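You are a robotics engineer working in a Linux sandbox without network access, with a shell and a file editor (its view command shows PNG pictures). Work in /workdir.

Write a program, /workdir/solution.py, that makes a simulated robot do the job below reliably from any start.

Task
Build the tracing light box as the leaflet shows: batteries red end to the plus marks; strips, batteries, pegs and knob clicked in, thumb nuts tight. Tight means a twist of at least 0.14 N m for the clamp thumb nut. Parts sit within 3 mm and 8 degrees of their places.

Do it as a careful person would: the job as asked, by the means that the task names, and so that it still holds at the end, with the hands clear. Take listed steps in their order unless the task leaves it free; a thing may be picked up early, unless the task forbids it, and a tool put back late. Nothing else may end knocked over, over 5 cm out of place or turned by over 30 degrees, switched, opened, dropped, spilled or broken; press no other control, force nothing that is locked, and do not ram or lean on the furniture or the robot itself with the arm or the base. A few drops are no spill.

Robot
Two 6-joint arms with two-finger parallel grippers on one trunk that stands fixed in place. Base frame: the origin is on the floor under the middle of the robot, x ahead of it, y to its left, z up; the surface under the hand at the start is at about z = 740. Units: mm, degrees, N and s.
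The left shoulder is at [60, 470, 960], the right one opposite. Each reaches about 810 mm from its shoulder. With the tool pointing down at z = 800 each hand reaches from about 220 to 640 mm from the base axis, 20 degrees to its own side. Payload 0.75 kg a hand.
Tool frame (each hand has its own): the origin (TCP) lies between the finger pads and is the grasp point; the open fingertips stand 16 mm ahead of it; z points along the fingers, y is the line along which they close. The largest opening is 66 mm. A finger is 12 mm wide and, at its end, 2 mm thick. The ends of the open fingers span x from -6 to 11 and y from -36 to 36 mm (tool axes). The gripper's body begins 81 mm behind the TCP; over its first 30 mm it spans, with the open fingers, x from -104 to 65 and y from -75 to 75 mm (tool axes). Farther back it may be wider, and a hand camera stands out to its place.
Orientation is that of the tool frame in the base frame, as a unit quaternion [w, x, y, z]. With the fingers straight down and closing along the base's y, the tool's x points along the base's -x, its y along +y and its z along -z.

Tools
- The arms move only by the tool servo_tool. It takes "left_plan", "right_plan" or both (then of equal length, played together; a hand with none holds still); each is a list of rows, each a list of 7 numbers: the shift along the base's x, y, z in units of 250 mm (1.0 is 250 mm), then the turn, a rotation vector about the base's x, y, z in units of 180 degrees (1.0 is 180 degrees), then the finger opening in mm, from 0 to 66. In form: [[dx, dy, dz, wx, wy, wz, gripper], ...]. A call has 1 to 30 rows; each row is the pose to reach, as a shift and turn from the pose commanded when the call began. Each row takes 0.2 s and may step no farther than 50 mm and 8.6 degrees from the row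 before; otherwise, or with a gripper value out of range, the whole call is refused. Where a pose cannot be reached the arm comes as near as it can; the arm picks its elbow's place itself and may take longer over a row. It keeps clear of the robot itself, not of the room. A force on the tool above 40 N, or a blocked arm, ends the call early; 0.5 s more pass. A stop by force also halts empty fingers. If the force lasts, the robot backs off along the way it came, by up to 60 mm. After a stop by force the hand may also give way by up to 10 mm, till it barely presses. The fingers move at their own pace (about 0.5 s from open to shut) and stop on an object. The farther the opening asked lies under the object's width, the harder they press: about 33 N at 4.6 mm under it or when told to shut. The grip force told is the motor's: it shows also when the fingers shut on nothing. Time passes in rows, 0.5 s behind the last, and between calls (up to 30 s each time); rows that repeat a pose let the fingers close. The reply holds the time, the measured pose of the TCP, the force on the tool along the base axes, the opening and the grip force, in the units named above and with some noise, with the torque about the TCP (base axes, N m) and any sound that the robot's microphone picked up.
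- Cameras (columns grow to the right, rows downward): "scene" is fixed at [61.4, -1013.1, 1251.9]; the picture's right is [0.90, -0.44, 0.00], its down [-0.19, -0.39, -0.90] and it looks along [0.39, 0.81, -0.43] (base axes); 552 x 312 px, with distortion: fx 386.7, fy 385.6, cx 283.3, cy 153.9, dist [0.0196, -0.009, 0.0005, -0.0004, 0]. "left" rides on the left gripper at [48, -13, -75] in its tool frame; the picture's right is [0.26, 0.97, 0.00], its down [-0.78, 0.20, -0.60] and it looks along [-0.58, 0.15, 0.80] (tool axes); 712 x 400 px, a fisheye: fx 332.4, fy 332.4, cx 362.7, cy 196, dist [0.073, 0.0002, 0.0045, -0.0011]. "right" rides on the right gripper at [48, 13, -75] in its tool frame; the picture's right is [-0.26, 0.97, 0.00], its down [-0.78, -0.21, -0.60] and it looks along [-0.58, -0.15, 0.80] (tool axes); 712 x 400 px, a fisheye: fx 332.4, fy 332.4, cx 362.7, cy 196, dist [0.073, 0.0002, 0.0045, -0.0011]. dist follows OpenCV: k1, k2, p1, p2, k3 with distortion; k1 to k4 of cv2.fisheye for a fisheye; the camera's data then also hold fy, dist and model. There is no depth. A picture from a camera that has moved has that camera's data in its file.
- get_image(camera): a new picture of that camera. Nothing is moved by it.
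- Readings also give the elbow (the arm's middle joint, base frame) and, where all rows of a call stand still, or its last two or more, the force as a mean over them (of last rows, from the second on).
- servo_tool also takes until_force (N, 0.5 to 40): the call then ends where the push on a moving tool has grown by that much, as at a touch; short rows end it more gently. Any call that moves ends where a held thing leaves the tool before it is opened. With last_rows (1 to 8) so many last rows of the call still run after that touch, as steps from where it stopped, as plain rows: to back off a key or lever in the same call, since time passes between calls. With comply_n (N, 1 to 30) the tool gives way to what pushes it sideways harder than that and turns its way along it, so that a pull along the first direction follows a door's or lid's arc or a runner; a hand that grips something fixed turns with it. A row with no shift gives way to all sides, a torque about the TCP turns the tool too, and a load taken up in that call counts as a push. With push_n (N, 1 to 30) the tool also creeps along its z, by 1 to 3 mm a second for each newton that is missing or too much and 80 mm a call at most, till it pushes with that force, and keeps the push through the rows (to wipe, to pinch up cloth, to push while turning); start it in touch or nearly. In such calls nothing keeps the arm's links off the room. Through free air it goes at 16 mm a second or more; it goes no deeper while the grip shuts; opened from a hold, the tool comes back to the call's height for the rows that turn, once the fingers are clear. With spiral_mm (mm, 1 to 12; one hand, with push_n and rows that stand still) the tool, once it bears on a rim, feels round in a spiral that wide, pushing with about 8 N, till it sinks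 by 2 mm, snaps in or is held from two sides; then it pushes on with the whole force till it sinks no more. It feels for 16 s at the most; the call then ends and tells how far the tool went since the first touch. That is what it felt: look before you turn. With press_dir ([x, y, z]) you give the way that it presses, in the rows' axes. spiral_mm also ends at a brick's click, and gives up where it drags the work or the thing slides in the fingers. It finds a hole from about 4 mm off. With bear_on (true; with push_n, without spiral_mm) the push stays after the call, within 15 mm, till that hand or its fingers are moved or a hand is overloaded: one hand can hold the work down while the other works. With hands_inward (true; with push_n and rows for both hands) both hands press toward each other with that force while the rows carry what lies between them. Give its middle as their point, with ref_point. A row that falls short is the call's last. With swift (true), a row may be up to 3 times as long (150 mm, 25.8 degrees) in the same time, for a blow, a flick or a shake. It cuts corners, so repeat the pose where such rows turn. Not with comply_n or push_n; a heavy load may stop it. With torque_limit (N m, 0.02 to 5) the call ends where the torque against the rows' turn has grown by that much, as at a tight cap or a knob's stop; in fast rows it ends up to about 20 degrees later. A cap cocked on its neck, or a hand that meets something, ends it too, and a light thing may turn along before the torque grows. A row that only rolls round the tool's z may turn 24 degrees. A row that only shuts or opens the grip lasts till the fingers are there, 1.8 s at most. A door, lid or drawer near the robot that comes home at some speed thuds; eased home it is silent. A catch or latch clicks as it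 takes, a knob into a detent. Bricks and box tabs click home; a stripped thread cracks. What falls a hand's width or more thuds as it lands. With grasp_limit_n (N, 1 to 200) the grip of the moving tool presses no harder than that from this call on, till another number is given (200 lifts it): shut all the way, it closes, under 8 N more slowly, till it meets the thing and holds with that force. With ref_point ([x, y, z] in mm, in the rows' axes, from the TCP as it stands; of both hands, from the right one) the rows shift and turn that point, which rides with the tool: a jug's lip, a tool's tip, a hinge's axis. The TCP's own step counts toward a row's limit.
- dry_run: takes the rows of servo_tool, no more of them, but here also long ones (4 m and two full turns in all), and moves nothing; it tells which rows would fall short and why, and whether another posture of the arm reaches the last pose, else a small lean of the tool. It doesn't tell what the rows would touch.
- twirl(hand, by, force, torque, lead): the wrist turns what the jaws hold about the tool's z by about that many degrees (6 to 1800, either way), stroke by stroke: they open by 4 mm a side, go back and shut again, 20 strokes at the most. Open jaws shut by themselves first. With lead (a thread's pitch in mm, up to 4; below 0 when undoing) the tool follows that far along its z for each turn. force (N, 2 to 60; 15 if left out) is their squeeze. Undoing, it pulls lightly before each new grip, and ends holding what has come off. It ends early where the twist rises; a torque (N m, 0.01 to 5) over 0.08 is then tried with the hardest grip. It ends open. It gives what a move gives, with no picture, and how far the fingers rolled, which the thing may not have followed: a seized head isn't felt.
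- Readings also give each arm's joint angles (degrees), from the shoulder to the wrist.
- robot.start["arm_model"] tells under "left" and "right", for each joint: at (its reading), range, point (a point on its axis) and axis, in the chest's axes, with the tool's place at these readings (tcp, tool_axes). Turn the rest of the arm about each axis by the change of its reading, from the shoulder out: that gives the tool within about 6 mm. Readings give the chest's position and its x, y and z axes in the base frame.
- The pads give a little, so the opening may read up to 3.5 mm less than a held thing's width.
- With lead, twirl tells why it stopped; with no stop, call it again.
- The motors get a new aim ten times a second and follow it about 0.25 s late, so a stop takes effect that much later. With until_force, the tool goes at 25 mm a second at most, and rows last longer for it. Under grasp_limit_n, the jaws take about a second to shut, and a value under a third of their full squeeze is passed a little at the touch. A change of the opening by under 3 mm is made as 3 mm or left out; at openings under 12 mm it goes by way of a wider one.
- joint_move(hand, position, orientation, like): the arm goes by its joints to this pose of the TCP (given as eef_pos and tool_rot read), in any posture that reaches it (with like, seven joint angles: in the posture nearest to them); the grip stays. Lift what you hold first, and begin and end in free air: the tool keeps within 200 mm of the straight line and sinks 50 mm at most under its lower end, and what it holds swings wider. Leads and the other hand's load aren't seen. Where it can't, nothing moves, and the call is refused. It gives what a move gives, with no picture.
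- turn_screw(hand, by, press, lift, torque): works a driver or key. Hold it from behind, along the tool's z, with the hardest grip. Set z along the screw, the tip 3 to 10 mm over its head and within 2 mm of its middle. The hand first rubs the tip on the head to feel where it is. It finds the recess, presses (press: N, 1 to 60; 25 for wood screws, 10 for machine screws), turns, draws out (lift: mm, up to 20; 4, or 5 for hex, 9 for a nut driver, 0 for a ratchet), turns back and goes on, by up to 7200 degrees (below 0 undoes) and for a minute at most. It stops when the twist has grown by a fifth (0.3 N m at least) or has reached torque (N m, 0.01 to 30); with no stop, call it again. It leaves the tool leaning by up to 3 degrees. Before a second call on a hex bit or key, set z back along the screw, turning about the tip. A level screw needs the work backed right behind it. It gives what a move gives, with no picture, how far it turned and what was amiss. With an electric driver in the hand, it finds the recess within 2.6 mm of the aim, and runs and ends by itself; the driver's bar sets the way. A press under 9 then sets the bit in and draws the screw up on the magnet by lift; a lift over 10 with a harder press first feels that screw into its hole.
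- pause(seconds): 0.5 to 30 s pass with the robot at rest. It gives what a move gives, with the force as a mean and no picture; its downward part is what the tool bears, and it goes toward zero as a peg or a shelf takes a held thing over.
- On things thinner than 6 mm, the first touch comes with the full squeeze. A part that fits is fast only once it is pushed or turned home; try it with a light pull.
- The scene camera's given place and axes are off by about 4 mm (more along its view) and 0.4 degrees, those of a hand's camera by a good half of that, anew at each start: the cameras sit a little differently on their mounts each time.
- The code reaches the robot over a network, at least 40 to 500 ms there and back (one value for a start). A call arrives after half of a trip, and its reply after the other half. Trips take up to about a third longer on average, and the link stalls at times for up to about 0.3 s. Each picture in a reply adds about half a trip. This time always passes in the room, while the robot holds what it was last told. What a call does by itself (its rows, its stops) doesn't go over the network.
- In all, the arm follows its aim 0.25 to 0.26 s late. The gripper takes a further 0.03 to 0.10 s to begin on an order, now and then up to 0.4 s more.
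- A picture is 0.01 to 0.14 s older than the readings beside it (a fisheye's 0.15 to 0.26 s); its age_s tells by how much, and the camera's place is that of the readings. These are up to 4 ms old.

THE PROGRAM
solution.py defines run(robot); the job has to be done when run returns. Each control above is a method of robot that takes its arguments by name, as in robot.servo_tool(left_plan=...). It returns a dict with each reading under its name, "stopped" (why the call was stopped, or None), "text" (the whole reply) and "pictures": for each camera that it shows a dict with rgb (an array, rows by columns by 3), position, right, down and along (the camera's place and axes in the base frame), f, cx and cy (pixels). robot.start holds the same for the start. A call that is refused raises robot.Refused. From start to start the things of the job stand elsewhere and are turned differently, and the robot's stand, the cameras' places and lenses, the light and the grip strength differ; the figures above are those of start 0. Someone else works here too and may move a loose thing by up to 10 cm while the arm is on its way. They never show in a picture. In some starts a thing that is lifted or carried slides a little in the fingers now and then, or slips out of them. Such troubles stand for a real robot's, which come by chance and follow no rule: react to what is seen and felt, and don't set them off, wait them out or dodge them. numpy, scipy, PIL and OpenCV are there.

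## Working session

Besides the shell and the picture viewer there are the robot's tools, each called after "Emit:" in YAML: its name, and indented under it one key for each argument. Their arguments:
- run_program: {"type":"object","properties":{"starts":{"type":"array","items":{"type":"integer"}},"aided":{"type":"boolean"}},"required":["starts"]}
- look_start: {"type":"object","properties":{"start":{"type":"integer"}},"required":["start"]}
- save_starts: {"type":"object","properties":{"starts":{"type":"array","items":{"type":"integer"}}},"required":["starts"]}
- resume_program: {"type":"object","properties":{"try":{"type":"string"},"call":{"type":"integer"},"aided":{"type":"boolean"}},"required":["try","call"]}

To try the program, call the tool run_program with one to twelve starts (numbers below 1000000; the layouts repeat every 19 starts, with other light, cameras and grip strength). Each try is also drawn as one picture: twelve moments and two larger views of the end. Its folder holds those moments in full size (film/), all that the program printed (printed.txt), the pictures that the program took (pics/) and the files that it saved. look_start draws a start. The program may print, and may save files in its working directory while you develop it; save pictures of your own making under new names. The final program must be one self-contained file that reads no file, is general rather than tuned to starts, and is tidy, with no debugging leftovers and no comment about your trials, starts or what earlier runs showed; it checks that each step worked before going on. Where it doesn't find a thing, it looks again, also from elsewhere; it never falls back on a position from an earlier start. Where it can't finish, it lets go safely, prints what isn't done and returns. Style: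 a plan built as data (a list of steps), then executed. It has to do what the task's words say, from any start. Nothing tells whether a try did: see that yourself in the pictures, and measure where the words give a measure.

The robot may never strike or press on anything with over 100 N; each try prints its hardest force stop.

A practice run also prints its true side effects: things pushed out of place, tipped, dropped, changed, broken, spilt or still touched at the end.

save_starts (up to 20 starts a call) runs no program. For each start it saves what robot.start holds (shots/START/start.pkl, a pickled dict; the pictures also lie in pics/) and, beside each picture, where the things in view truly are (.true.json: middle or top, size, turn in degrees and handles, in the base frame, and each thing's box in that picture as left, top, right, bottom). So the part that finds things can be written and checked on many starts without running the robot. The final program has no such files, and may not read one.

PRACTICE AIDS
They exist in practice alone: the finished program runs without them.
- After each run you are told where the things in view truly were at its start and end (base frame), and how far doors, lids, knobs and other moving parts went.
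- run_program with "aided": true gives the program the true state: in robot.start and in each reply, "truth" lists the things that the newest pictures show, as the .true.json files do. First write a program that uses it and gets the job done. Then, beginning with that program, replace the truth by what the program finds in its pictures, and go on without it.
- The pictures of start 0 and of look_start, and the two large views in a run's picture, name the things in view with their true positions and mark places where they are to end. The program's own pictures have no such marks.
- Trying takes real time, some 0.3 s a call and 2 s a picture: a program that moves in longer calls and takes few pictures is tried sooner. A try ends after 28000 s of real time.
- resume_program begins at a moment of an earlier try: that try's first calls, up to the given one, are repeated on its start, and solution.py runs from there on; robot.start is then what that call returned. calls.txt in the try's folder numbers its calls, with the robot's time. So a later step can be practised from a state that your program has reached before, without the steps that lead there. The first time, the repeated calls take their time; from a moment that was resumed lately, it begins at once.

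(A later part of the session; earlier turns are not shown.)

```bash
cd /workdir; cat src/c_arm.py src/d_see.py src/e_things.py
```

```text
# ----------------------------------------------------------------------------------------------
# The arms and the grippers
# ----------------------------------------------------------------------------------------------

SIDE = dict(left=-1, right=1)
UPPER_ARM, FOREARM, WRIST_TO_TCP = np.array([59.55, 0, 300]), 300.0, 199.8
JOINT_LOW = np.array([-175, -104, 11.3, -175, -105, -175])
JOINT_HIGH = np.array([175, 70, 178, 175, 126, 175])
DOWN = np.diag([-1.0, 1.0, -1.0])
TIP = np.array([3.8, 0, 16])
FINGER_EDGES = np.array([[(-1.0, 0, 16), (-21, 5.44, -40)], [(-1, 0, 15.75), (8, 0.15, 16.2)],
                         [(8.58, 2.1, 16), (17.94, 21.47, -30)]])


def shoulder(side):
    return np.array([60.0, -470.0 * SIDE[side], 960.0])


def links(side, joints):
    """Tool pose, elbow, wrist and the six joint axes for these joint angles."""
    s = SIDE[side]
    waist = rot(Z, s * joints[0])
    upper = waist @ rot(Y, joints[1])
    fore = upper @ rot(Y, joints[2])
    rolled = fore @ rot(Z, s * joints[3])
    tool = rolled @ rot(Y, joints[4]) @ rot(Z, s * joints[5])
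    elbow = shoulder(side) + upper @ UPPER_ARM
    wrist = elbow + FOREARM * fore[:, 2]
    axes = np.array([s * Z, waist[:, 1], waist[:, 1], s * fore[:, 2], rolled[:, 1], s * tool[:, 2]])
    return pose(wrist + WRIST_TO_TCP * tool[:, 2], tool), elbow, wrist, axes


def jacobian(side, joints):
    """The tool's step (mm, degrees) for one degree of each joint."""
    tool, elbow, wrist, axes = links(side, joints)
    pivots = np.array([shoulder(side), shoulder(side), elbow, wrist, wrist, wrist])
    return np.vstack([np.radians(np.cross(axes, tool[:3, 3] - pivots)).T, axes.T])


def stretch(side, tool):
    """The distance from the shoulder to the wrist."""
    return norm(tool[:3, 3] - WRIST_TO_TCP * tool[:3, 2] - shoulder(side))


def postures(side, tool):
    """The joint angles, elbow up, that give this tool pose; they may lie outside the joints' ranges."""
    s, upper = SIDE[side], norm(UPPER_ARM)
    w = tool[:3, 3] - WRIST_TO_TCP * tool[:3, 2] - shoulder(side)
    cosine = (w @ w - upper ** 2 - FOREARM ** 2) / (2 * upper * FOREARM)
    if abs(cosine) > 1:
        return []
    bend, crank = np.arccos(cosine), np.arctan2(UPPER_ARM[0], UPPER_ARM[2])
    lean = np.arctan2(np.hypot(w[0], w[1]), w[2]) - np.arctan2(FOREARM * np.sin(bend), upper + FOREARM * cosine)
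    arm = np.array([s * heading(w), np.degrees(lean - crank), np.degrees(bend + crank)])
    m = (rot(Z, s * arm[0]) @ rot(Y, arm[1] + arm[2])).T @ tool[:3, :3]
    pitch = np.degrees(np.arccos(np.clip(m[2, 2], -1, 1)))
    return [np.r_[arm, s * heading(f * m[:2, 2]), f * pitch, s * heading((-f * m[2, 0], f * m[2, 1]))] for f in (1, -1)]


def camera_mount(side):
    s = SIDE[side]
    axes = np.array([[-0.256 * s, -0.7756, -0.577], [0.9667, -0.2052 * s, -0.153 * s], [0, -0.597, 0.8022]])
    u, _, v = np.linalg.svd(axes)
    return pose((48, 12.7 * s, -75.4), u @ v)


def finger_rings(depths):
    """The corners of the finger on the tool's +y side, when shut, at these distances behind its tip."""
    d = np.asarray(depths, float)[:, None]
    back, front, inner, outer = -1 - 0.357 * d, 8.6 + 0.205 * d, 0.097 * d, np.minimum(2.1 + 0.42 * d, 25.5)
    return np.stack([np.c_[x, y, 16 - d] for x, y in ((back, inner), (front, inner), (front, outer), (back, outer))], 1)


def knuckle():
    a = np.radians(np.arange(-90, 91, 15))
    return np.array([(x, y, z) for x, z in zip(19.5 + 11 * np.cos(a), -52 + 11 * np.sin(a)) for y in (6, 12, 19, 25.5)])


def both_fingers(points, opening):
    one = points.reshape(-1, 3) + (0, opening / 2, 0)
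    return one, one * (1, -1, 1)


def finger_mask(picture, mount, opening):
    """Where the picture is free of the hand's own fingers."""
    base = np.array([(x, y, z) for x in np.linspace(-25, 22, 9) for y in (6, 17, 29) for z in (-50, -60, -68, -75)])
    mask = np.zeros(picture.rgb.shape[:2], np.uint8)
    for piece in (finger_rings(np.linspace(0, 30, 6)), finger_rings(np.linspace(30, 66, 6)), knuckle(), base):
        for points in both_fingers(piece, opening):
            cv2.fillConvexPoly(mask, cv2.convexHull(np.round(picture.pixel(apply(inv(mount), points))).astype(np.int32)), 1)
    return cv2.dilate(mask, np.ones((7, 7), np.uint8)) == 0


def skin(xs, ys, zs, step=9.0):
    axes = [np.linspace(a, b, int(abs(b - a) / step) + 2) for a, b in (xs, ys, zs)]
    return np.array([p for p in itertools.product(*axes) if any(v in ends for v, ends in zip(p, (xs, ys, zs)))])


def _finger_skin():
    rings = finger_rings([0, 2, 4, 6.5, 9, 12, 16, 21, 27, 34, 42, 51, 60, 70])
    sides = [rings + (np.roll(rings, -1, 1) - rings) * u for u in (0, 0.25, 0.5, 0.75)]
    return np.vstack([np.reshape(sides, (-1, 3)), knuckle()[::3]])


FINGER_SKIN = _finger_skin()
BODY_SKIN = np.vstack([skin((-32, 24), (-75, 75), (-81, -115)), skin((-28, 28), (-26, 26), (-115, -215), 16),
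                       skin((-104, -50), (-24, 24), (-105, -155), 12), skin((42, 65), (-24, 24), (-73, -97))])


def hand_skin(opening):
    """Points all over the gripper, in the tool frame."""
    return np.vstack([*both_fingers(FINGER_SKIN, opening), BODY_SKIN])
# ----------------------------------------------------------------------------------------------
# Pictures, and fitting shapes to the edges in them
# ----------------------------------------------------------------------------------------------

class Picture:
    """One fisheye picture. self.pose is the camera's pose as best known."""

    def __init__(self, data):
        self.rgb = np.asarray(data["rgb"])
        self.image = cv2.GaussianBlur(self.rgb.astype(np.float32), (0, 0), 0.7)
        self.focal = np.array([data["f"], data.get("fy", data["f"])], float)
        self.centre = np.array([data["cx"], data["cy"]], float)
        self.lens = np.array(data["dist"], float)
        u, _, v = np.linalg.svd(np.column_stack([data["right"], data["down"], data["along"]]))
        self.told = pose(data["position"], u @ v)
        self.pose = self.told
        self.free = np.ones(self.rgb.shape[:2], bool)

    def _bend(self, theta):
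        t, k = theta * theta, self.lens
        return 1 + t * (k[0] + t * (k[1] + t * (k[2] + t * k[3])))

    def pixel(self, q):
        """Pixels of points given in the camera's frame."""
        r = np.hypot(q[..., 0], q[..., 1]) + 1e-12
        theta = np.minimum(np.arctan2(r, q[..., 2]), 1.7)
        return q[..., :2] * (theta * self._bend(theta) / r)[..., None] * self.focal + self.centre

    def project(self, points):
        return self.pixel((np.asarray(points, float) - self.pose[:3, 3]) @ self.pose[:3, :3])

    def rays(self, pixels):
        m = (np.asarray(pixels, float) - self.centre) / self.focal
        theta = r = np.linalg.norm(m, axis=-1) + 1e-12
        for _ in range(6):
            theta = r / self._bend(theta)
        return np.concatenate([m * (np.sin(theta) / r)[..., None], np.cos(theta)[..., None]], -1) @ self.pose[:3, :3].T

    def on_level(self, pixels, height):
        rays = self.rays(pixels)
        return self.pose[:3, 3] + rays * ((height - self.pose[2, 3]) / np.minimum(rays[..., 2], -1e-3))[..., None]

    def shows(self, pixels, border=2):
        """Whether the pixels lie in the picture and not on the hand's own fingers."""
        rows, columns = self.free.shape
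        u, v = np.round(pixels[..., 0]).astype(int), np.round(pixels[..., 1]).astype(int)
        inside = (u >= border) & (u < columns - border) & (v >= border) & (v < rows - border)
        return inside & self.free[np.clip(v, 0, rows - 1), np.clip(u, 0, columns - 1)]

    def colours(self, pixels):
        pixels = np.asarray(pixels, np.float32)
        grid = pixels.reshape(len(pixels), -1, 2)
        if not grid.size:
            return np.zeros(pixels.shape[:-1] + (3,))
        found = cv2.remap(self.image, grid[..., 0], grid[..., 1], cv2.INTER_CUBIC, borderMode=cv2.BORDER_REPLICATE)
        return found.reshape(pixels.shape[:-1] + (3,))


class Edges:
    """Points on the visible edges of one body of a scene, and the edges found near each in a picture."""

    PEAKS = 4

    def __init__(self, picture, bodies, index, reach, lines=None, spacing=4):
        self.picture = picture
        shape, T = bodies[index]
        scene, eye = Scene(bodies), picture.pose[:3, 3]
        solid, scaled, tangent = shape.edges(apply(inv(T), eye))
        local = shape.points(solid, scaled)
        if lines is not None:
            local, tangent = np.vstack([local, lines[0]]), np.vstack([tangent, lines[1]])
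            solid, scaled = np.r_[solid, np.full(len(lines[0]), -1)], np.vstack([scaled, lines[0]])
        points = apply(T, local)
        pixels = picture.project(points)
        keep = np.flatnonzero(picture.shows(pixels))
        run = picture.project(points[keep] + 0.2 * tangent[keep] @ T[:3, :3].T) - pixels[keep]
        normal = unit(run)[:, ::-1] * (1, -1)
        cell = np.c_[pixels[keep] // spacing, solid[keep], np.round(normal * 1.5)].astype(np.int64)
        first = np.unique(cell @ (1, 1000, 10 ** 6, 10 ** 10, 10 ** 11), return_index=True)[1]
        keep, normal = keep[first], normal[first]
        points, pixels, solid = points[keep], pixels[keep], solid[keep]
        line = solid < 0
        distance = np.linalg.norm(points - eye, axis=1)
        sides = []
        for side in (-1, 1):
            depth, hit, facing = scene.cast(eye, picture.rays(pixels + side * normal * np.where(line, 3, 1.3)[:, None]))
            sides.append((depth, hit, *scene.looks(hit, facing)))
        (_, hit0, paint0, colour0), (_, hit1, paint1, colour1) = sides
        own = solid + scene.first[index]
        hidden = scene.cast(eye, unit(points - eye))[0] < distance - 0.6
        change = colour1 - colour0
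        strong = np.linalg.norm(change, axis=1) > 28
        shiny = (paint0 == PAINT["steel"]) | (paint1 == PAINT["steel"])
        step_edge = ((hit0 == own) | (hit1 == own)) & strong & ~shiny
        good = ~hidden & np.where(line, (paint0 == PAINT["mat"]) & (paint1 == PAINT["mat"]), step_edge)
        self.local, self.solid, self.scaled = local[keep][good], solid[good], scaled[keep][good]
        self.pixels, self.normal, self.line = pixels[good], normal[good], line[good]
        self.crease = (paint0 == paint1)[good] & ~self.line
        self._search(colour0[good], colour1[good], reach)

    def _search(self, before, after, reach):
        steps = np.arange(-reach - 3, reach + 3.01, 0.5)
        pixels = self.pixels[:, None] + steps[:, None] * self.normal[:, None]
        seen = self.picture.colours(pixels) if len(pixels) else np.zeros((0, len(steps), 3))
        change = seen[:, 7:-3] - seen[:, 3:-7]
        size = np.linalg.norm(change, axis=2)
        level = seen[:, 5:-5].mean(2) + 25
        along = np.einsum("nsc,nc->ns", change, unit(after - before))
        hue = [np.linalg.norm(chroma(found) - chroma(wanted)[:, None], axis=2)
               for found, wanted in ((seen[:, :-10], before), (seen[:, 10:], after))]
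        tinted = np.linalg.norm(chroma(after) - chroma(before), axis=1) > 0.15
        turned = tinted[:, None] & (np.einsum("nsc,nc->ns", chroma(seen[:, 10:]) - chroma(seen[:, :-10]),
                                              unit(chroma(after) - chroma(before))) > 0.08)
        response = np.where(turned | self.crease[:, None], size, np.maximum(along, 0))
        quality = np.minimum(response / level / 0.22, 1) * np.exp(-(hue[0] ** 2 + hue[1] ** 2) / 0.1)
        quality[self.crease] *= 0.6
        grey = seen.mean(2)
        ridge = grey[:, 5:-5] - (grey[:, :-10] + grey[:, 10:]) / 2
        lopsided = np.abs(grey[:, :-10] - grey[:, 10:])
        response[self.line] = ridge[self.line]
        quality[self.line] = (np.clip((ridge - 0.5 * lopsided) / level / 0.035, 0, 1)
                              * np.exp(-(hue[0] ** 2 + hue[1] ** 2) / 0.05))[self.line]
        quality *= self.picture.shows(pixels[:, 5:-5])
        left, middle, right = response[:, :-2], response[:, 1:-1], response[:, 2:]
        wide = ndimage.maximum_filter1d(response, 7, axis=1)[:, 1:-1]
        score = np.where(middle >= wide, quality[:, 1:-1], 0)
        offset = steps[6:-6] + 0.25 * np.clip((left - right) / np.minimum(left - 2 * middle + right, -1e-6), -1, 1)
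        best = np.argsort(-score, axis=1)[:, :self.PEAKS]
        self.offset, self.quality = np.take_along_axis(offset, best, 1), np.take_along_axis(score, best, 1)

    def across(self, T):
        """How far across the edge each point moves when the body has the pose T."""
        return ((self.picture.project(apply(T, self.local)) - self.pixels) * self.normal).sum(1)

    def slopes(self, T):
        here = self.across(T)
        return np.column_stack([(self.across(moved(T, 0.01 * e)) - here) / 0.01 for e in np.eye(6)])


def chroma(rgb):
    return (rgb + 12) / (rgb + 12).sum(-1, keepdims=True) * np.sqrt(3)


def settle(slopes, offset, quality, stiffness, pull, starts, scales):
    """From each start, the step that best lays the points on found edges; the best of them, with its information."""
    x = starts
    for scale in scales:
        miss = offset - (x @ slopes.T)[..., None]
        like = quality * np.exp(-0.5 * (miss / scale) ** 2)
        share = like / (like.sum(2, keepdims=True) + 0.15)
        weight = share.sum(2) / (scale ** 2 * 3)
        aim = (share * offset).sum(2) / (scale ** 2 * 3)
        information = (slopes.T * weight[:, None]) @ slopes
        x = np.linalg.solve(information + stiffness, (aim @ slopes + stiffness @ pull)[..., None])[..., 0]
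    miss = offset - (x @ slopes.T)[..., None]
    like = (quality * np.exp(-0.5 * (miss / max(scales[-1], 0.9)) ** 2)).max(2)
    best = np.argmax(like.sum(1) - 0.5 * np.einsum("ki,ij,kj->k", x - pull, stiffness, x - pull))
    return x[best], information[best], like[best]


@dataclass
class Fit:
    pose: np.ndarray
    match: float
    count: int
    information: np.ndarray
    edges: list = field(default_factory=list)


def fit_body(views, shape, guess, spread, reaches=(10, 4), lines=None, tries=24):
    """Fits a shape to views, each a picture with the other bodies in it. spread: the guess's 6 x 6 covariance."""
    stiffness, T = np.linalg.inv(spread), guess
    chance = np.random.default_rng(0)
    fit = Fit(guess, 0.0, 0, np.zeros((6, 6)))
    for n, reach in enumerate(reaches):
        found = [Edges(picture, [(shape, T)] + others, 0, reach, lines, 4 if reach < 12 else 7)
                 for picture, others in views]
        if sum(len(e.local) for e in found) < 8:
            return Fit(guess, 0.0, 0, np.zeros((6, 6)))
        starts = np.zeros((1, 6))
        if n == 0:
            starts = np.vstack([starts, chance.multivariate_normal(np.zeros(6), spread, tries)])
        scales = np.r_[np.geomspace(max(reach / 3, 1.2), 1.0, 6), 0.7, 0.6]
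        step, information, like = settle(np.vstack([e.slopes(T) for e in found]), np.vstack([e.offset for e in found]),
                                         np.vstack([e.quality for e in found]), stiffness, gap(T, guess), starts, scales)
        T = moved(T, step)
        fit = Fit(T, float(like.mean()), len(like), information, found)
    return fit
# ----------------------------------------------------------------------------------------------
# The kit. All places are in the board's frame: on the mat, under the middle of the four studs
# ----------------------------------------------------------------------------------------------

TABLE_LEVEL = -9.0
MAT_X, MAT_Y = (-225, 105), (-410, 330)
STUDS = [(70, -79), (70, 79), (-70, -79), (-70, 79)]
HOLDERS_X, HOLDERS_Y, SHAFT_X = (-26, 4, 34, 64), -135, -59
POCKETS_Y = (-58, -29, 0, 29, 58)
RACK_X = -185
WALL_TOP, STUD_TOP = 29.6, 47.5
BOTH = (-1, 1)


def board_solids():
    parts = [block(MAT_X, MAT_Y, (-2, 0), "mat"), block(MAT_X, MAT_Y, (TABLE_LEVEL, -2), "wood"),
             block((-80, 80), (-175, 90), (0, 10), "wood"), block((-60, 60), (-82, 82), (9, 10.3), "white"),
             rod(SHAFT_X, HOLDERS_Y, (10, 16), 8, "alloy"), rod(SHAFT_X, HOLDERS_Y, (16, 26), 3, "steel"),
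             block(span(RACK_X, 20), (-75, 75), (0, 8.8), "wood")]
    parts += [rod(RACK_X, y, (8.3, 8.85), 3.4, "hole") for y in (-56, 0, 56)]
    parts += [rod(x, y, (WALL_TOP, STUD_TOP), 2.8, "steel") for x, y in STUDS]
    for s in BOTH:
        parts += [block((s * 60, s * 80), (-90, 90), (10, WALL_TOP), "wood"),
                  block((-60, 60), (s * 82, s * 90), (10, WALL_TOP), "wood"),
                  block(span(5, 100), span(225 + s * 60, 8), (0, 8), "wood")]
        parts += [block(span(x, 25.3), span(225 + s * 60, 9.5), (0, 7.5), "wood") for x in (-180, -120)]
        for y in POCKETS_Y:
            parts += [block((s * 49, s * 53), span(y, 18.6), (10, 18.6), "black")]
            parts += [block((s * 38, s * 49), (y + t * 7, y + t * 9.3), (10, 17.8), "black") for t in BOTH]
        for y, t in ((-175.7, -1), (90.7, 1)):
            parts += [block((s * 80.7, s * 86.6), (y - t * 14, y + t * 5.9), (0, 7.7), "wood"),
                      block((s * 66.7, s * 80.7), (y, y + t * 5.9), (0, 7.7), "wood")]
        parts += [block(span(x + s * 9.5, 4.4), span(y + t * 18, 4.4), (0, 4.7), "wood")
                  for x in (-170, -95) for y in (-245, -340.3) for t in BOTH]
    for x in HOLDERS_X:
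        parts += [block(span(x, 8), span(HOLDERS_Y, 54), (10, 13.4), "black"),
                  block(span(x, 8), span(-169.4, 2), (10, 10.2), "red"),
                  block(span(x, 2), span(-169.4, 8), (10, 10.2), "red")]
        for s in BOTH:
            parts += [block(span(x, 12), (HOLDERS_Y + s * 26, HOLDERS_Y + s * 29), (10, 28), "steel")]
            parts += [block((x + t * 7.6, x + t * 10.3), span(HOLDERS_Y + s * 18, 5.6), (10, 20.9), "black") for t in BOTH]
    return parts


def grid_lines():
    marks = [(x, y, 0, 0, 1, 0) for x in np.arange(-210.2, 100, 50) for y in np.arange(-405, 315, 2.0)]
    marks += [(x, y, 0, 1, 0, 0) for y in np.arange(-390.2, 315, 50) for x in np.arange(-220, 100, 2.0)]
    return np.split(np.array(marks), 2, axis=1)


BOARD, GRID, HERE = Shape(board_solids()), grid_lines(), np.eye(4)

TABLE = Shape([block((-250, 600), (-900, 900), (TABLE_LEVEL - 30, TABLE_LEVEL), "table")], 50)


def level(points):
    """The height of the bare mat or table at these places."""
    x, y = np.moveaxis(np.asarray(points)[..., :2], -1, 0)
    return np.where((x > MAT_X[0]) & (x < MAT_X[1]) & (y > MAT_Y[0]) & (y < MAT_Y[1]), 0.0, TABLE_LEVEL)


@dataclass
class Kind:
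    """A sort of part. Its frame has z up when it is built in; a battery's z points to its red end."""
    count: int
    shape: Shape
    paints: tuple     # those it is told by
    rests: list       # how it can lie: axes, and the turn after which it looks the same
    round: bool = False
    raised: float = 0.0   # by the rests that it is laid out on


def drilled(x, y, zs, radius):
    return rod(x, y, (zs[0] - 0.02, zs[1] + 0.02), radius, "hole")


def bar(paint, tick_paint, ticks, tick_width, holes):
    return Shape([block((-10, 10), (-90, 90), (-4, 4), paint)] + [drilled(0, y, (-4, 4), r) for y, r in holes]
                 + [block((-8, 8), span(y, tick_width), (3.9, 4.03), tick_paint) for y in ticks])


UP, SIDEWAYS, UPSIDE_DOWN, ROLLED = np.eye(3), rot(Y, 90), rot(X, 180), rot(X, 90)
KINDS = {
    "panel": Kind(1, Shape([block((-80, 80), (-90, 90), (-2, 2), "white")]
                           + [block((-25, 25), (s * 78, s * 88), (2, 14), "grey") for s in BOTH]
                           + [drilled(x, y, (-2, 2), 4) for x, y in STUDS]), ("white", "grey"), [(UP, 180)], raised=8),
    "scale bar": Kind(1, bar("white", "grey", [], 0.6, [(-79, 4), (79, 4)]), ("white",), [(UP, 180)], raised=8),
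    "peg bar": Kind(1, bar("black", "white", (-60, -20, 20, 60), 2, [(-79, 4), (79, 4), (-41, 3.4), (0, 3.4), (41, 3.4)]),
                    ("black",), [(UP, 180)], raised=8),
    "battery": Kind(4, Shape([rod(0, 0, (-25, 11), 7, "blue"), rod(0, 0, (11, 24.5), 7.05, "red")]),
                    ("blue", "red"), [(SIDEWAYS, 360)], True),
    "strip": Kind(5, Shape([block((-48, 48), (-6, 6), (-6.3, 6.2), "alloy"), block((-44, 44), (-5, 5), (6, 6.3), "white")]
                           + [block(span(x, 5), (-2.5, 2.5), (6, 6.5), "led") for x in np.arange(-3.5, 4) * 10.5]),
                  ("white", "led"), [(UP, 180), (ROLLED, 360), (UPSIDE_DOWN, 180)]),
    "nut": Kind(4, Shape([rod(0, 0, (-6.3, 6.3), 10.5, "brass"), drilled(0, 0, (-6.3, 6.3), 3.1)]),
                ("brass",), [(UP, 0), (SIDEWAYS, 180)], True),
    "round peg": Kind(1, Shape([rod(0, 0, (-7, 7), 6, "orange"), rod(0, 0, (-14, -7), 3, "orange")]),
                      ("orange",), [(SIDEWAYS, 360), (UPSIDE_DOWN, 0)], True),
    "flat peg": Kind(2, Shape([block((-4, 4), (-9, 9), (-6, 6), "orange"), block((-3, 3), (-3, 3), (-13, -6), "orange")]),
                     ("orange",), [(SIDEWAYS, 360), (ROLLED, 360), (UPSIDE_DOWN, 180)]),
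    "knob": Kind(1, Shape([rod(0, 0, (-9, 9), 11, "black"), drilled(0, 0, (-9, 3), 3.4)]),
                 ("black",), [(UP, 0), (UPSIDE_DOWN, 0), (SIDEWAYS, 360)], True),
}


@dataclass(eq=False)
class Thing:
    name: str
    pose: np.ndarray
    spread: np.ndarray
    built_in: bool = False

    @property
    def kind(self):
        return KINDS[self.name]

    @property
    def shape(self):
        return self.kind.shape
```

```bash
cd /workdir; cat src/f_rig.py src/g_arm.py
```

```text
# ----------------------------------------------------------------------------------------------
# What is known of the robot's errors and of its place at the board
# ----------------------------------------------------------------------------------------------

class Calibration:
    """A Kalman filter. For each arm: joint offsets, joint play and camera mount; then the base's pose."""

    OFFSET = np.array([1.0, 1.0, 1.0, 2.2, 2.2, 2.2])
    PLAY = np.array([0.08, 0.05, 0.05, 0.15, 0.12, 0.15])
    MOUNT = np.array([2.0, 2.0, 2.0, 0.2, 0.2, 0.2])
    BASE = np.array([40.0, 40.0, 8.0, 0.05, 0.05, 5.0])
    FIRST = dict(left=0, right=18)

    def __init__(self):
        self.base = pose((0, 0, -749))
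        self.state = np.zeros(42)
        self.spread = np.diag(np.r_[np.tile(np.r_[self.OFFSET, self.PLAY, self.MOUNT], 2), self.BASE] ** 2)

    def offsets(self, side, state=None):
        own = (self.state if state is None else state)[self.FIRST[side]:]
        return own[:6] + own[6:12]

    def mount(self, side, state=None):
        return moved(camera_mount(side), (self.state if state is None else state)[self.FIRST[side] + 12:][:6])

    def base_pose(self, state=None):
        return moved(HERE, (self.state if state is None else state)[36:]) @ self.base

    def tool(self, side, joints, told, state=None):
        """The tool's pose at the board, from its joint angles and its pose as told."""
        bent = links(side, joints + self.offsets(side, state))[0] @ inv(links(side, joints)[0])
        return self.base_pose(state) @ bent @ told

    def camera(self, side, joints, told, state=None):
        return self.tool(side, joints, told, state) @ self.mount(side, state)

    def board_slopes(self, side, joints, told):
        """How the board seems to step in a picture for a change of each entry of the state."""
        here = self.camera(side, joints, told)
        slopes = np.zeros((6, 42))
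        for k in np.r_[self.FIRST[side]:self.FIRST[side] + 18, 36:42]:
            there = self.camera(side, joints, told, self.state + 1e-3 * np.eye(42)[k])
            slopes[:, k] = gap(HERE, here @ inv(there)) / 1e-3
        return slopes

    def learn(self, slopes, step, information):
        """Takes in a step that was fitted with this filter's own spread as its prior."""
        gain = self.spread @ slopes.T
        prior = slopes @ gain
        self.state = self.state + gain @ np.linalg.solve(prior, step)
        self.spread = self.spread - gain @ np.linalg.solve(np.eye(6) + information @ prior, information) @ gain.T
        self.spread = (self.spread + self.spread.T) / 2

    def arm_moved(self, side, change):
        """The play in the joints is the less known the farther they have turned."""
        own = self.FIRST[side] + 6 + np.arange(6)
        kept = np.ones(42)
        kept[own] = np.exp(-(np.abs(change) + 0.2 * np.abs(change).max()) / 8)
        self.state *= kept
        self.spread *= np.outer(kept, kept)
        self.spread[own, own] += self.PLAY ** 2 * (1 - kept[own] ** 2)

    def board_moved(self, by, degrees):
        self.spread[36:, 36:] += np.diag(np.array([by, by, 0, 0, 0, degrees]) ** 2)


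def is_mat(rgb):
    r, g, b = np.moveaxis(rgb, -1, 0)
    return (g > 1.1 * r + 3) & (g > 1.02 * b) & (g > 45)


def rough_board(pictures):
    """The board's pose in the pictures' frame to a few centimetres, from where they show the green mat."""
    cell, size = 6, 260
    votes, seen = np.zeros((size, size), np.float32), np.zeros((size, size), np.float32)
    centre = np.mean([p.pose[:2, 3] for p in pictures], 0)
    ground = np.dstack([*np.meshgrid(*[(np.arange(size) - size / 2) * cell] * 2), np.zeros((size, size))])
    ground[..., :2] += centre
    for picture in pictures:
        pixels = picture.project(ground)
        shown = picture.shows(pixels) & (np.linalg.norm(ground - picture.pose[:3, 3], axis=2) < 2.5 * picture.pose[2, 3])
        votes += shown * np.where(is_mat(picture.colours(pixels)), 1.0, -0.6)
        seen += shown
    best = (0.0, None)
    for yaw in range(-24, 25, 3):
        x, y, _ = np.moveaxis((ground - np.r_[centre, 0])[50:-50, 50:-50] @ rot(Z, yaw), -1, 0)
        mat = (x > MAT_X[0]) & (x < MAT_X[1]) & (y > MAT_Y[0]) & (y < MAT_Y[1])
        template = (mat & ~((np.abs(x) < 85) & (y > -180) & (y < 95))).astype(np.float32)
        _, score, _, at = cv2.minMaxLoc(cv2.matchTemplate(votes / np.maximum(seen, 1), template, cv2.TM_CCORR))
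        if score > best[0]:
            best = score, pose(np.r_[centre + (np.array(at) - 50) * cell, 0], rot(Z, yaw))
    return best[1] if best[0] > 300 else None


def finger_step(picture, mount, opening, spread):
    """The step of the camera's mount that lays the fingers' edges on those in the picture, with its information."""
    along = [np.linspace(0.04, 0.85, 22), np.linspace(0.2, 0.8, 8), np.linspace(0.04, 0.85, 22)]
    points = np.vstack([a + (b - a) * u[:, None] for (a, b), u in zip(FINGER_EDGES, along)])
    runs = np.repeat(unit(FINGER_EDGES[:, 1] - FINGER_EDGES[:, 0]), [len(u) for u in along], axis=0)
    ahead, inner = (np.vstack(both_fingers(p, opening)) for p in (points + 0.3 * runs, np.tile((3, 3, 3), (len(points), 1))))
    points = np.vstack(both_fingers(points, opening))
    step, information = np.zeros(6), np.zeros((6, 6))
    for reach in (18, 9, 4, 2):
        def pixels_at(where, change):
            return picture.pixel(apply(inv(moved(mount, step + change)), where))
        pixels = pixels_at(points, 0)
        normal = unit(pixels_at(ahead, 0) - pixels)[:, ::-1] * (1, -1)
        normal *= np.sign(((pixels - pixels_at(inner, 0)) * normal).sum(1))[:, None]
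        steps = np.arange(-reach - 2, reach + 2.1, 0.25)
        grey = picture.colours(pixels[:, None] + steps[:, None] * normal[:, None]).mean(2).clip(1) + 60
        rise = np.log(grey[:, 8:] / grey[:, :-8]) * (grey[:, :-8] < 190)
        near = np.exp(-0.5 * ((np.arange(rise.shape[1]) - rise.argmax(1)[:, None]) / 5) ** 2)
        share = near * np.maximum(grey[:, 8:] - grey[:, :-8], 0) ** 2
        offset = (share * steps[4:-4]).sum(1) / (share.sum(1) + 1e-9)
        slopes = np.column_stack([((pixels_at(points, 0.01 * e) - pixels) * normal).sum(1) / 0.01 for e in np.eye(6)])
        change, information, like = settle(slopes, offset[:, None], 1.0 * (rise.max(1) > 0.2)[:, None], np.linalg.inv(spread),
                                           -step, np.zeros((1, 6)), np.geomspace(reach / 1.5, 0.8, 6))
        step = step + change
    return (step, information) if like.mean() > 0.55 else None
# ----------------------------------------------------------------------------------------------
# Moving a soft arm
# ----------------------------------------------------------------------------------------------

STIFFNESS = np.array([1350.0, 2270.0, 1400.0, 500.0, 500.0, 500.0])   # N mm for a degree
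ROW_UNITS = np.array([250, 250, 250, 180, 180, 180])
REACH, LEAST_PITCH, OPEN = 599.0, 10.0, 66.0


def give(side, joints):
    """By how many degrees each joint sags under the arm's weight, and how far friction holds it back."""
    tool, elbow, wrist, axes = links(side, joints)
    hand = wrist + 100 * tool[:3, 2]

    def torque(joint, pivot, at):
        return axes[joint] @ np.cross(at - pivot, -Z)
    sag = np.array([0, 0.00245 * torque(1, shoulder(side), hand), 0.0019 * torque(2, elbow, hand),
                    0.005 * torque(3, wrist, hand), 0.005 * torque(4, wrist, hand), 0])
    return sag, np.array([0.31, 0.12, 0.26, 0.15, 0.12, 0.15]) + np.array([0, 0.5, 0.25, 0.2, 0.2, 0]) * np.abs(sag)


def eased(count):
    u = np.arange(1, count + 1) / count
    return u * u * (3 - 2 * u)


class Arm:
    """One arm. Poses are those of the tool at the board; joint angles are as the arm reads them."""

    def __init__(self, robot, calibration, side):
        self.robot, self.calibration, self.side = robot, calibration, side
        self.joints, self.command, self.held, self.hold = None, None, None, None
        self.lag = np.zeros((2, 6))
        self.take(robot.start)
        self.jaws = min(OPEN, round(self.opening))

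    def take(self, reply):
        def read(name):
            return reply[f"{self.side}_{name}"]
        joints = np.delete(np.array(read("joint angles"), float), 2)
        if self.joints is not None:
            self.calibration.arm_moved(self.side, joints - self.joints)
        self.joints, self.opening, self.reply = joints, read("opening"), reply
        self.told = pose(read("eef_pos"), Rotation.from_quat(np.roll(read("tool_rot"), -1)).as_matrix())
        self.wrench = np.r_[read("contact_force"), read("ft_torque")]

    @property
    def tool(self):
        return self.calibration.tool(self.side, self.joints, self.told)

    def tool_at(self, joints):
        return self.calibration.base_pose() @ links(self.side, joints + self.calibration.offsets(self.side))[0]

    def solve(self, tool, reach=REACH):
        """The joint angles for a tool pose, or None where the arm cannot take it."""
        wanted = inv(self.calibration.base_pose()) @ tool
        found = postures(self.side, wanted)
        if not found:
            return None
        joints = found[0] - self.calibration.offsets(self.side)
        fine = (joints > JOINT_LOW + 4).all() and (joints < JOINT_HIGH - 4).all() and joints[4] > LEAST_PITCH
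        return joints if fine and stretch(self.side, links(self.side, joints)[0]) < reach else None

    def exact_joints(self):
        """The joint angles, more finely than they are read."""
        slopes = jacobian(self.side, self.joints)[:3, :3]
        miss = self.told[:3, 3] - links(self.side, self.joints)[0][:3, 3]
        return self.joints + np.r_[np.linalg.solve(slopes.T @ slopes + 4 * np.eye(3), slopes.T @ miss), 0, 0, 0]

    def bend(self, joints, force, torque=(0, 0, 0), at=None):
        """How far the motors' aim must lie beyond these angles for the tool to press so (N, N mm)."""
        tool = self.tool_at(joints)
        torque = torque + np.cross(np.zeros(3) if at is None else at - tool[:3, 3], force)
        to_base = self.calibration.base_pose()[:3, :3]
        return np.r_[np.degrees(np.asarray(force, float) @ to_base), torque @ to_base] @ jacobian(self.side, joints) / STIFFNESS

    def aim(self, joints, way=0):
        """What the motors must be told for the arm to come to these angles, each joint moving its way."""
        sag, band = give(self.side, joints)
        return joints - sag - self.lag[0] + way * np.maximum(band + self.lag[1], 0.05)

    def anchor(self):
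        """Gives the motors a known aim at which the arm stays where it is."""
        self.command = self.aim(self.exact_joints())
        tool = links(self.side, self.command)[0]
        self.take(self.robot.joint_move(hand=self.side, position=tool[:3, 3].tolist(),
                                        orientation=np.roll(Rotation.from_matrix(tool[:3, :3]).as_quat(), 1).tolist(),
                                        like=np.insert(self.command, 2, 0).tolist()))

    def send(self, aims, jaws=None, **options):
        """Plays aims for the motors, a row each or more; tells whether they all ran."""
        jaws = np.broadcast_to(self.jaws if jaws is None else jaws, len(aims))
        rows, last = [], self.command
        for aim, width in zip(aims, jaws):
            step = gap(links(self.side, last)[0], links(self.side, aim)[0])
            count = int(max(norm(step[:3]) / 44, norm(step[3:]) / 7.8)) + 1
            rows += [(last + (aim - last) * (k + 1) / count, float(width)) for k in range(count)]
            last = aim
        for first in range(0, len(rows), 30):
            part, start = rows[first:first + 30], links(self.side, self.command)[0]
            plan = [(gap(start, links(self.side, aim)[0]) / ROW_UNITS).tolist() + [width] for aim, width in part]
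            self.take(self.robot.servo_tool(**{self.side + "_plan": plan}, **options))
            self.command, self.jaws = part[-1]
            if self.reply["stopped"] or "out of reach" in self.reply["text"]:
                self.anchor()
                return False
        return True

    def leading(self, path):
        """The aims that take the arm along a path of joint angles and leave it at rest at its end."""
        aims, last, way = [], self.exact_joints(), np.zeros(6)
        for joints in path:
            way = np.where(np.abs(joints - last) > 0.025, np.sign(joints - last), way * (np.abs(joints - path[-1]) > 1e-9))
            aims.append(self.aim(joints, way))
            last = np.where(np.abs(joints - last) > 0.025, joints, last)
        final = np.array([np.sign(next((d for d in steps[::-1] if abs(d) > 0.025), 0))
                          for steps in (path[-1] - np.vstack([self.exact_joints(), path])).T])
        return aims[:-1] + [self.aim(path[-1], final)] * 3 + [self.aim(path[-1], 0.3 * final)], final

    def follow(self, path, jaws=None):
        aims, way = self.leading(path)
        return self.send(aims, jaws), way

    def sweep(self, corners, speed=30.0):
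        """Joint angles along straight lines in joint space, about speed mm a row, easing in and out."""
        corners = np.array([self.exact_joints(), *corners])
        lengths = [max(norm(jacobian(self.side, (a + b) / 2)[:3] @ (b - a)), 4 * np.abs(b - a).max(), 1e-6)
                   for a, b in zip(corners, corners[1:])]
        marks = np.r_[0, np.cumsum(lengths)]
        at = eased(int(marks[-1] / speed) + 2) * marks[-1]
        return np.column_stack([np.interp(at, marks, column) for column in corners.T])

    def line(self, start, end, count):
        """Joint angles along a straight line of the tool; None where that leaves the arm's reach."""
        path = [self.solve(moved(start, gap(start, end) * u), REACH + 4) for u in eased(count)]
        return None if any(joints is None for joints in path) else np.array(path)

    def glide(self, end, speed=8.0, jaws=None):
        """Moves the tool in a straight line, about speed mm a row."""
        step = gap(self.tool, end)
        path = self.line(self.tool, end, int(max(norm(step[:3]), 2.5 * norm(step[3:])) / speed) + 2)
        if path is None:
            raise Trouble("a place is out of reach")
        return self.follow(path, jaws)[0]

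    def home_in(self, tool, within=0.6, tries=5):
        """Brings the fingertips to rest where they are in this tool pose; gives how far off they stay."""
        for attempt in range(tries + 1):
            miss, turn = apply(tool, TIP) - apply(self.tool, TIP), gap(self.tool, tool)[3:]
            wanted = self.solve(tool, REACH + 4)
            if attempt == tries or wanted is None or (norm(miss) < within and norm(turn) < 0.8):
                return norm(miss)
            here = self.exact_joints()
            if norm(turn) < 0.5:
                slopes = np.column_stack([apply(self.tool_at(here + 0.01 * e), TIP) - apply(self.tool_at(here), TIP)
                                          for e in np.eye(6)[:3]]) / 0.01
                wanted = here + np.r_[np.linalg.solve(slopes.T @ slopes + 0.3 * np.eye(3), slopes.T @ miss), 0, 0, 0]
            done, way = self.follow(np.array([wanted]))
            if done:
                over = (self.exact_joints() - wanted) * np.abs(way)
                self.lag += np.clip([over, -over * way], -0.4, 0.4) * 0.25

    def set_jaws(self, width, **options):
        self.send([self.command] * 2, width, **options)
```

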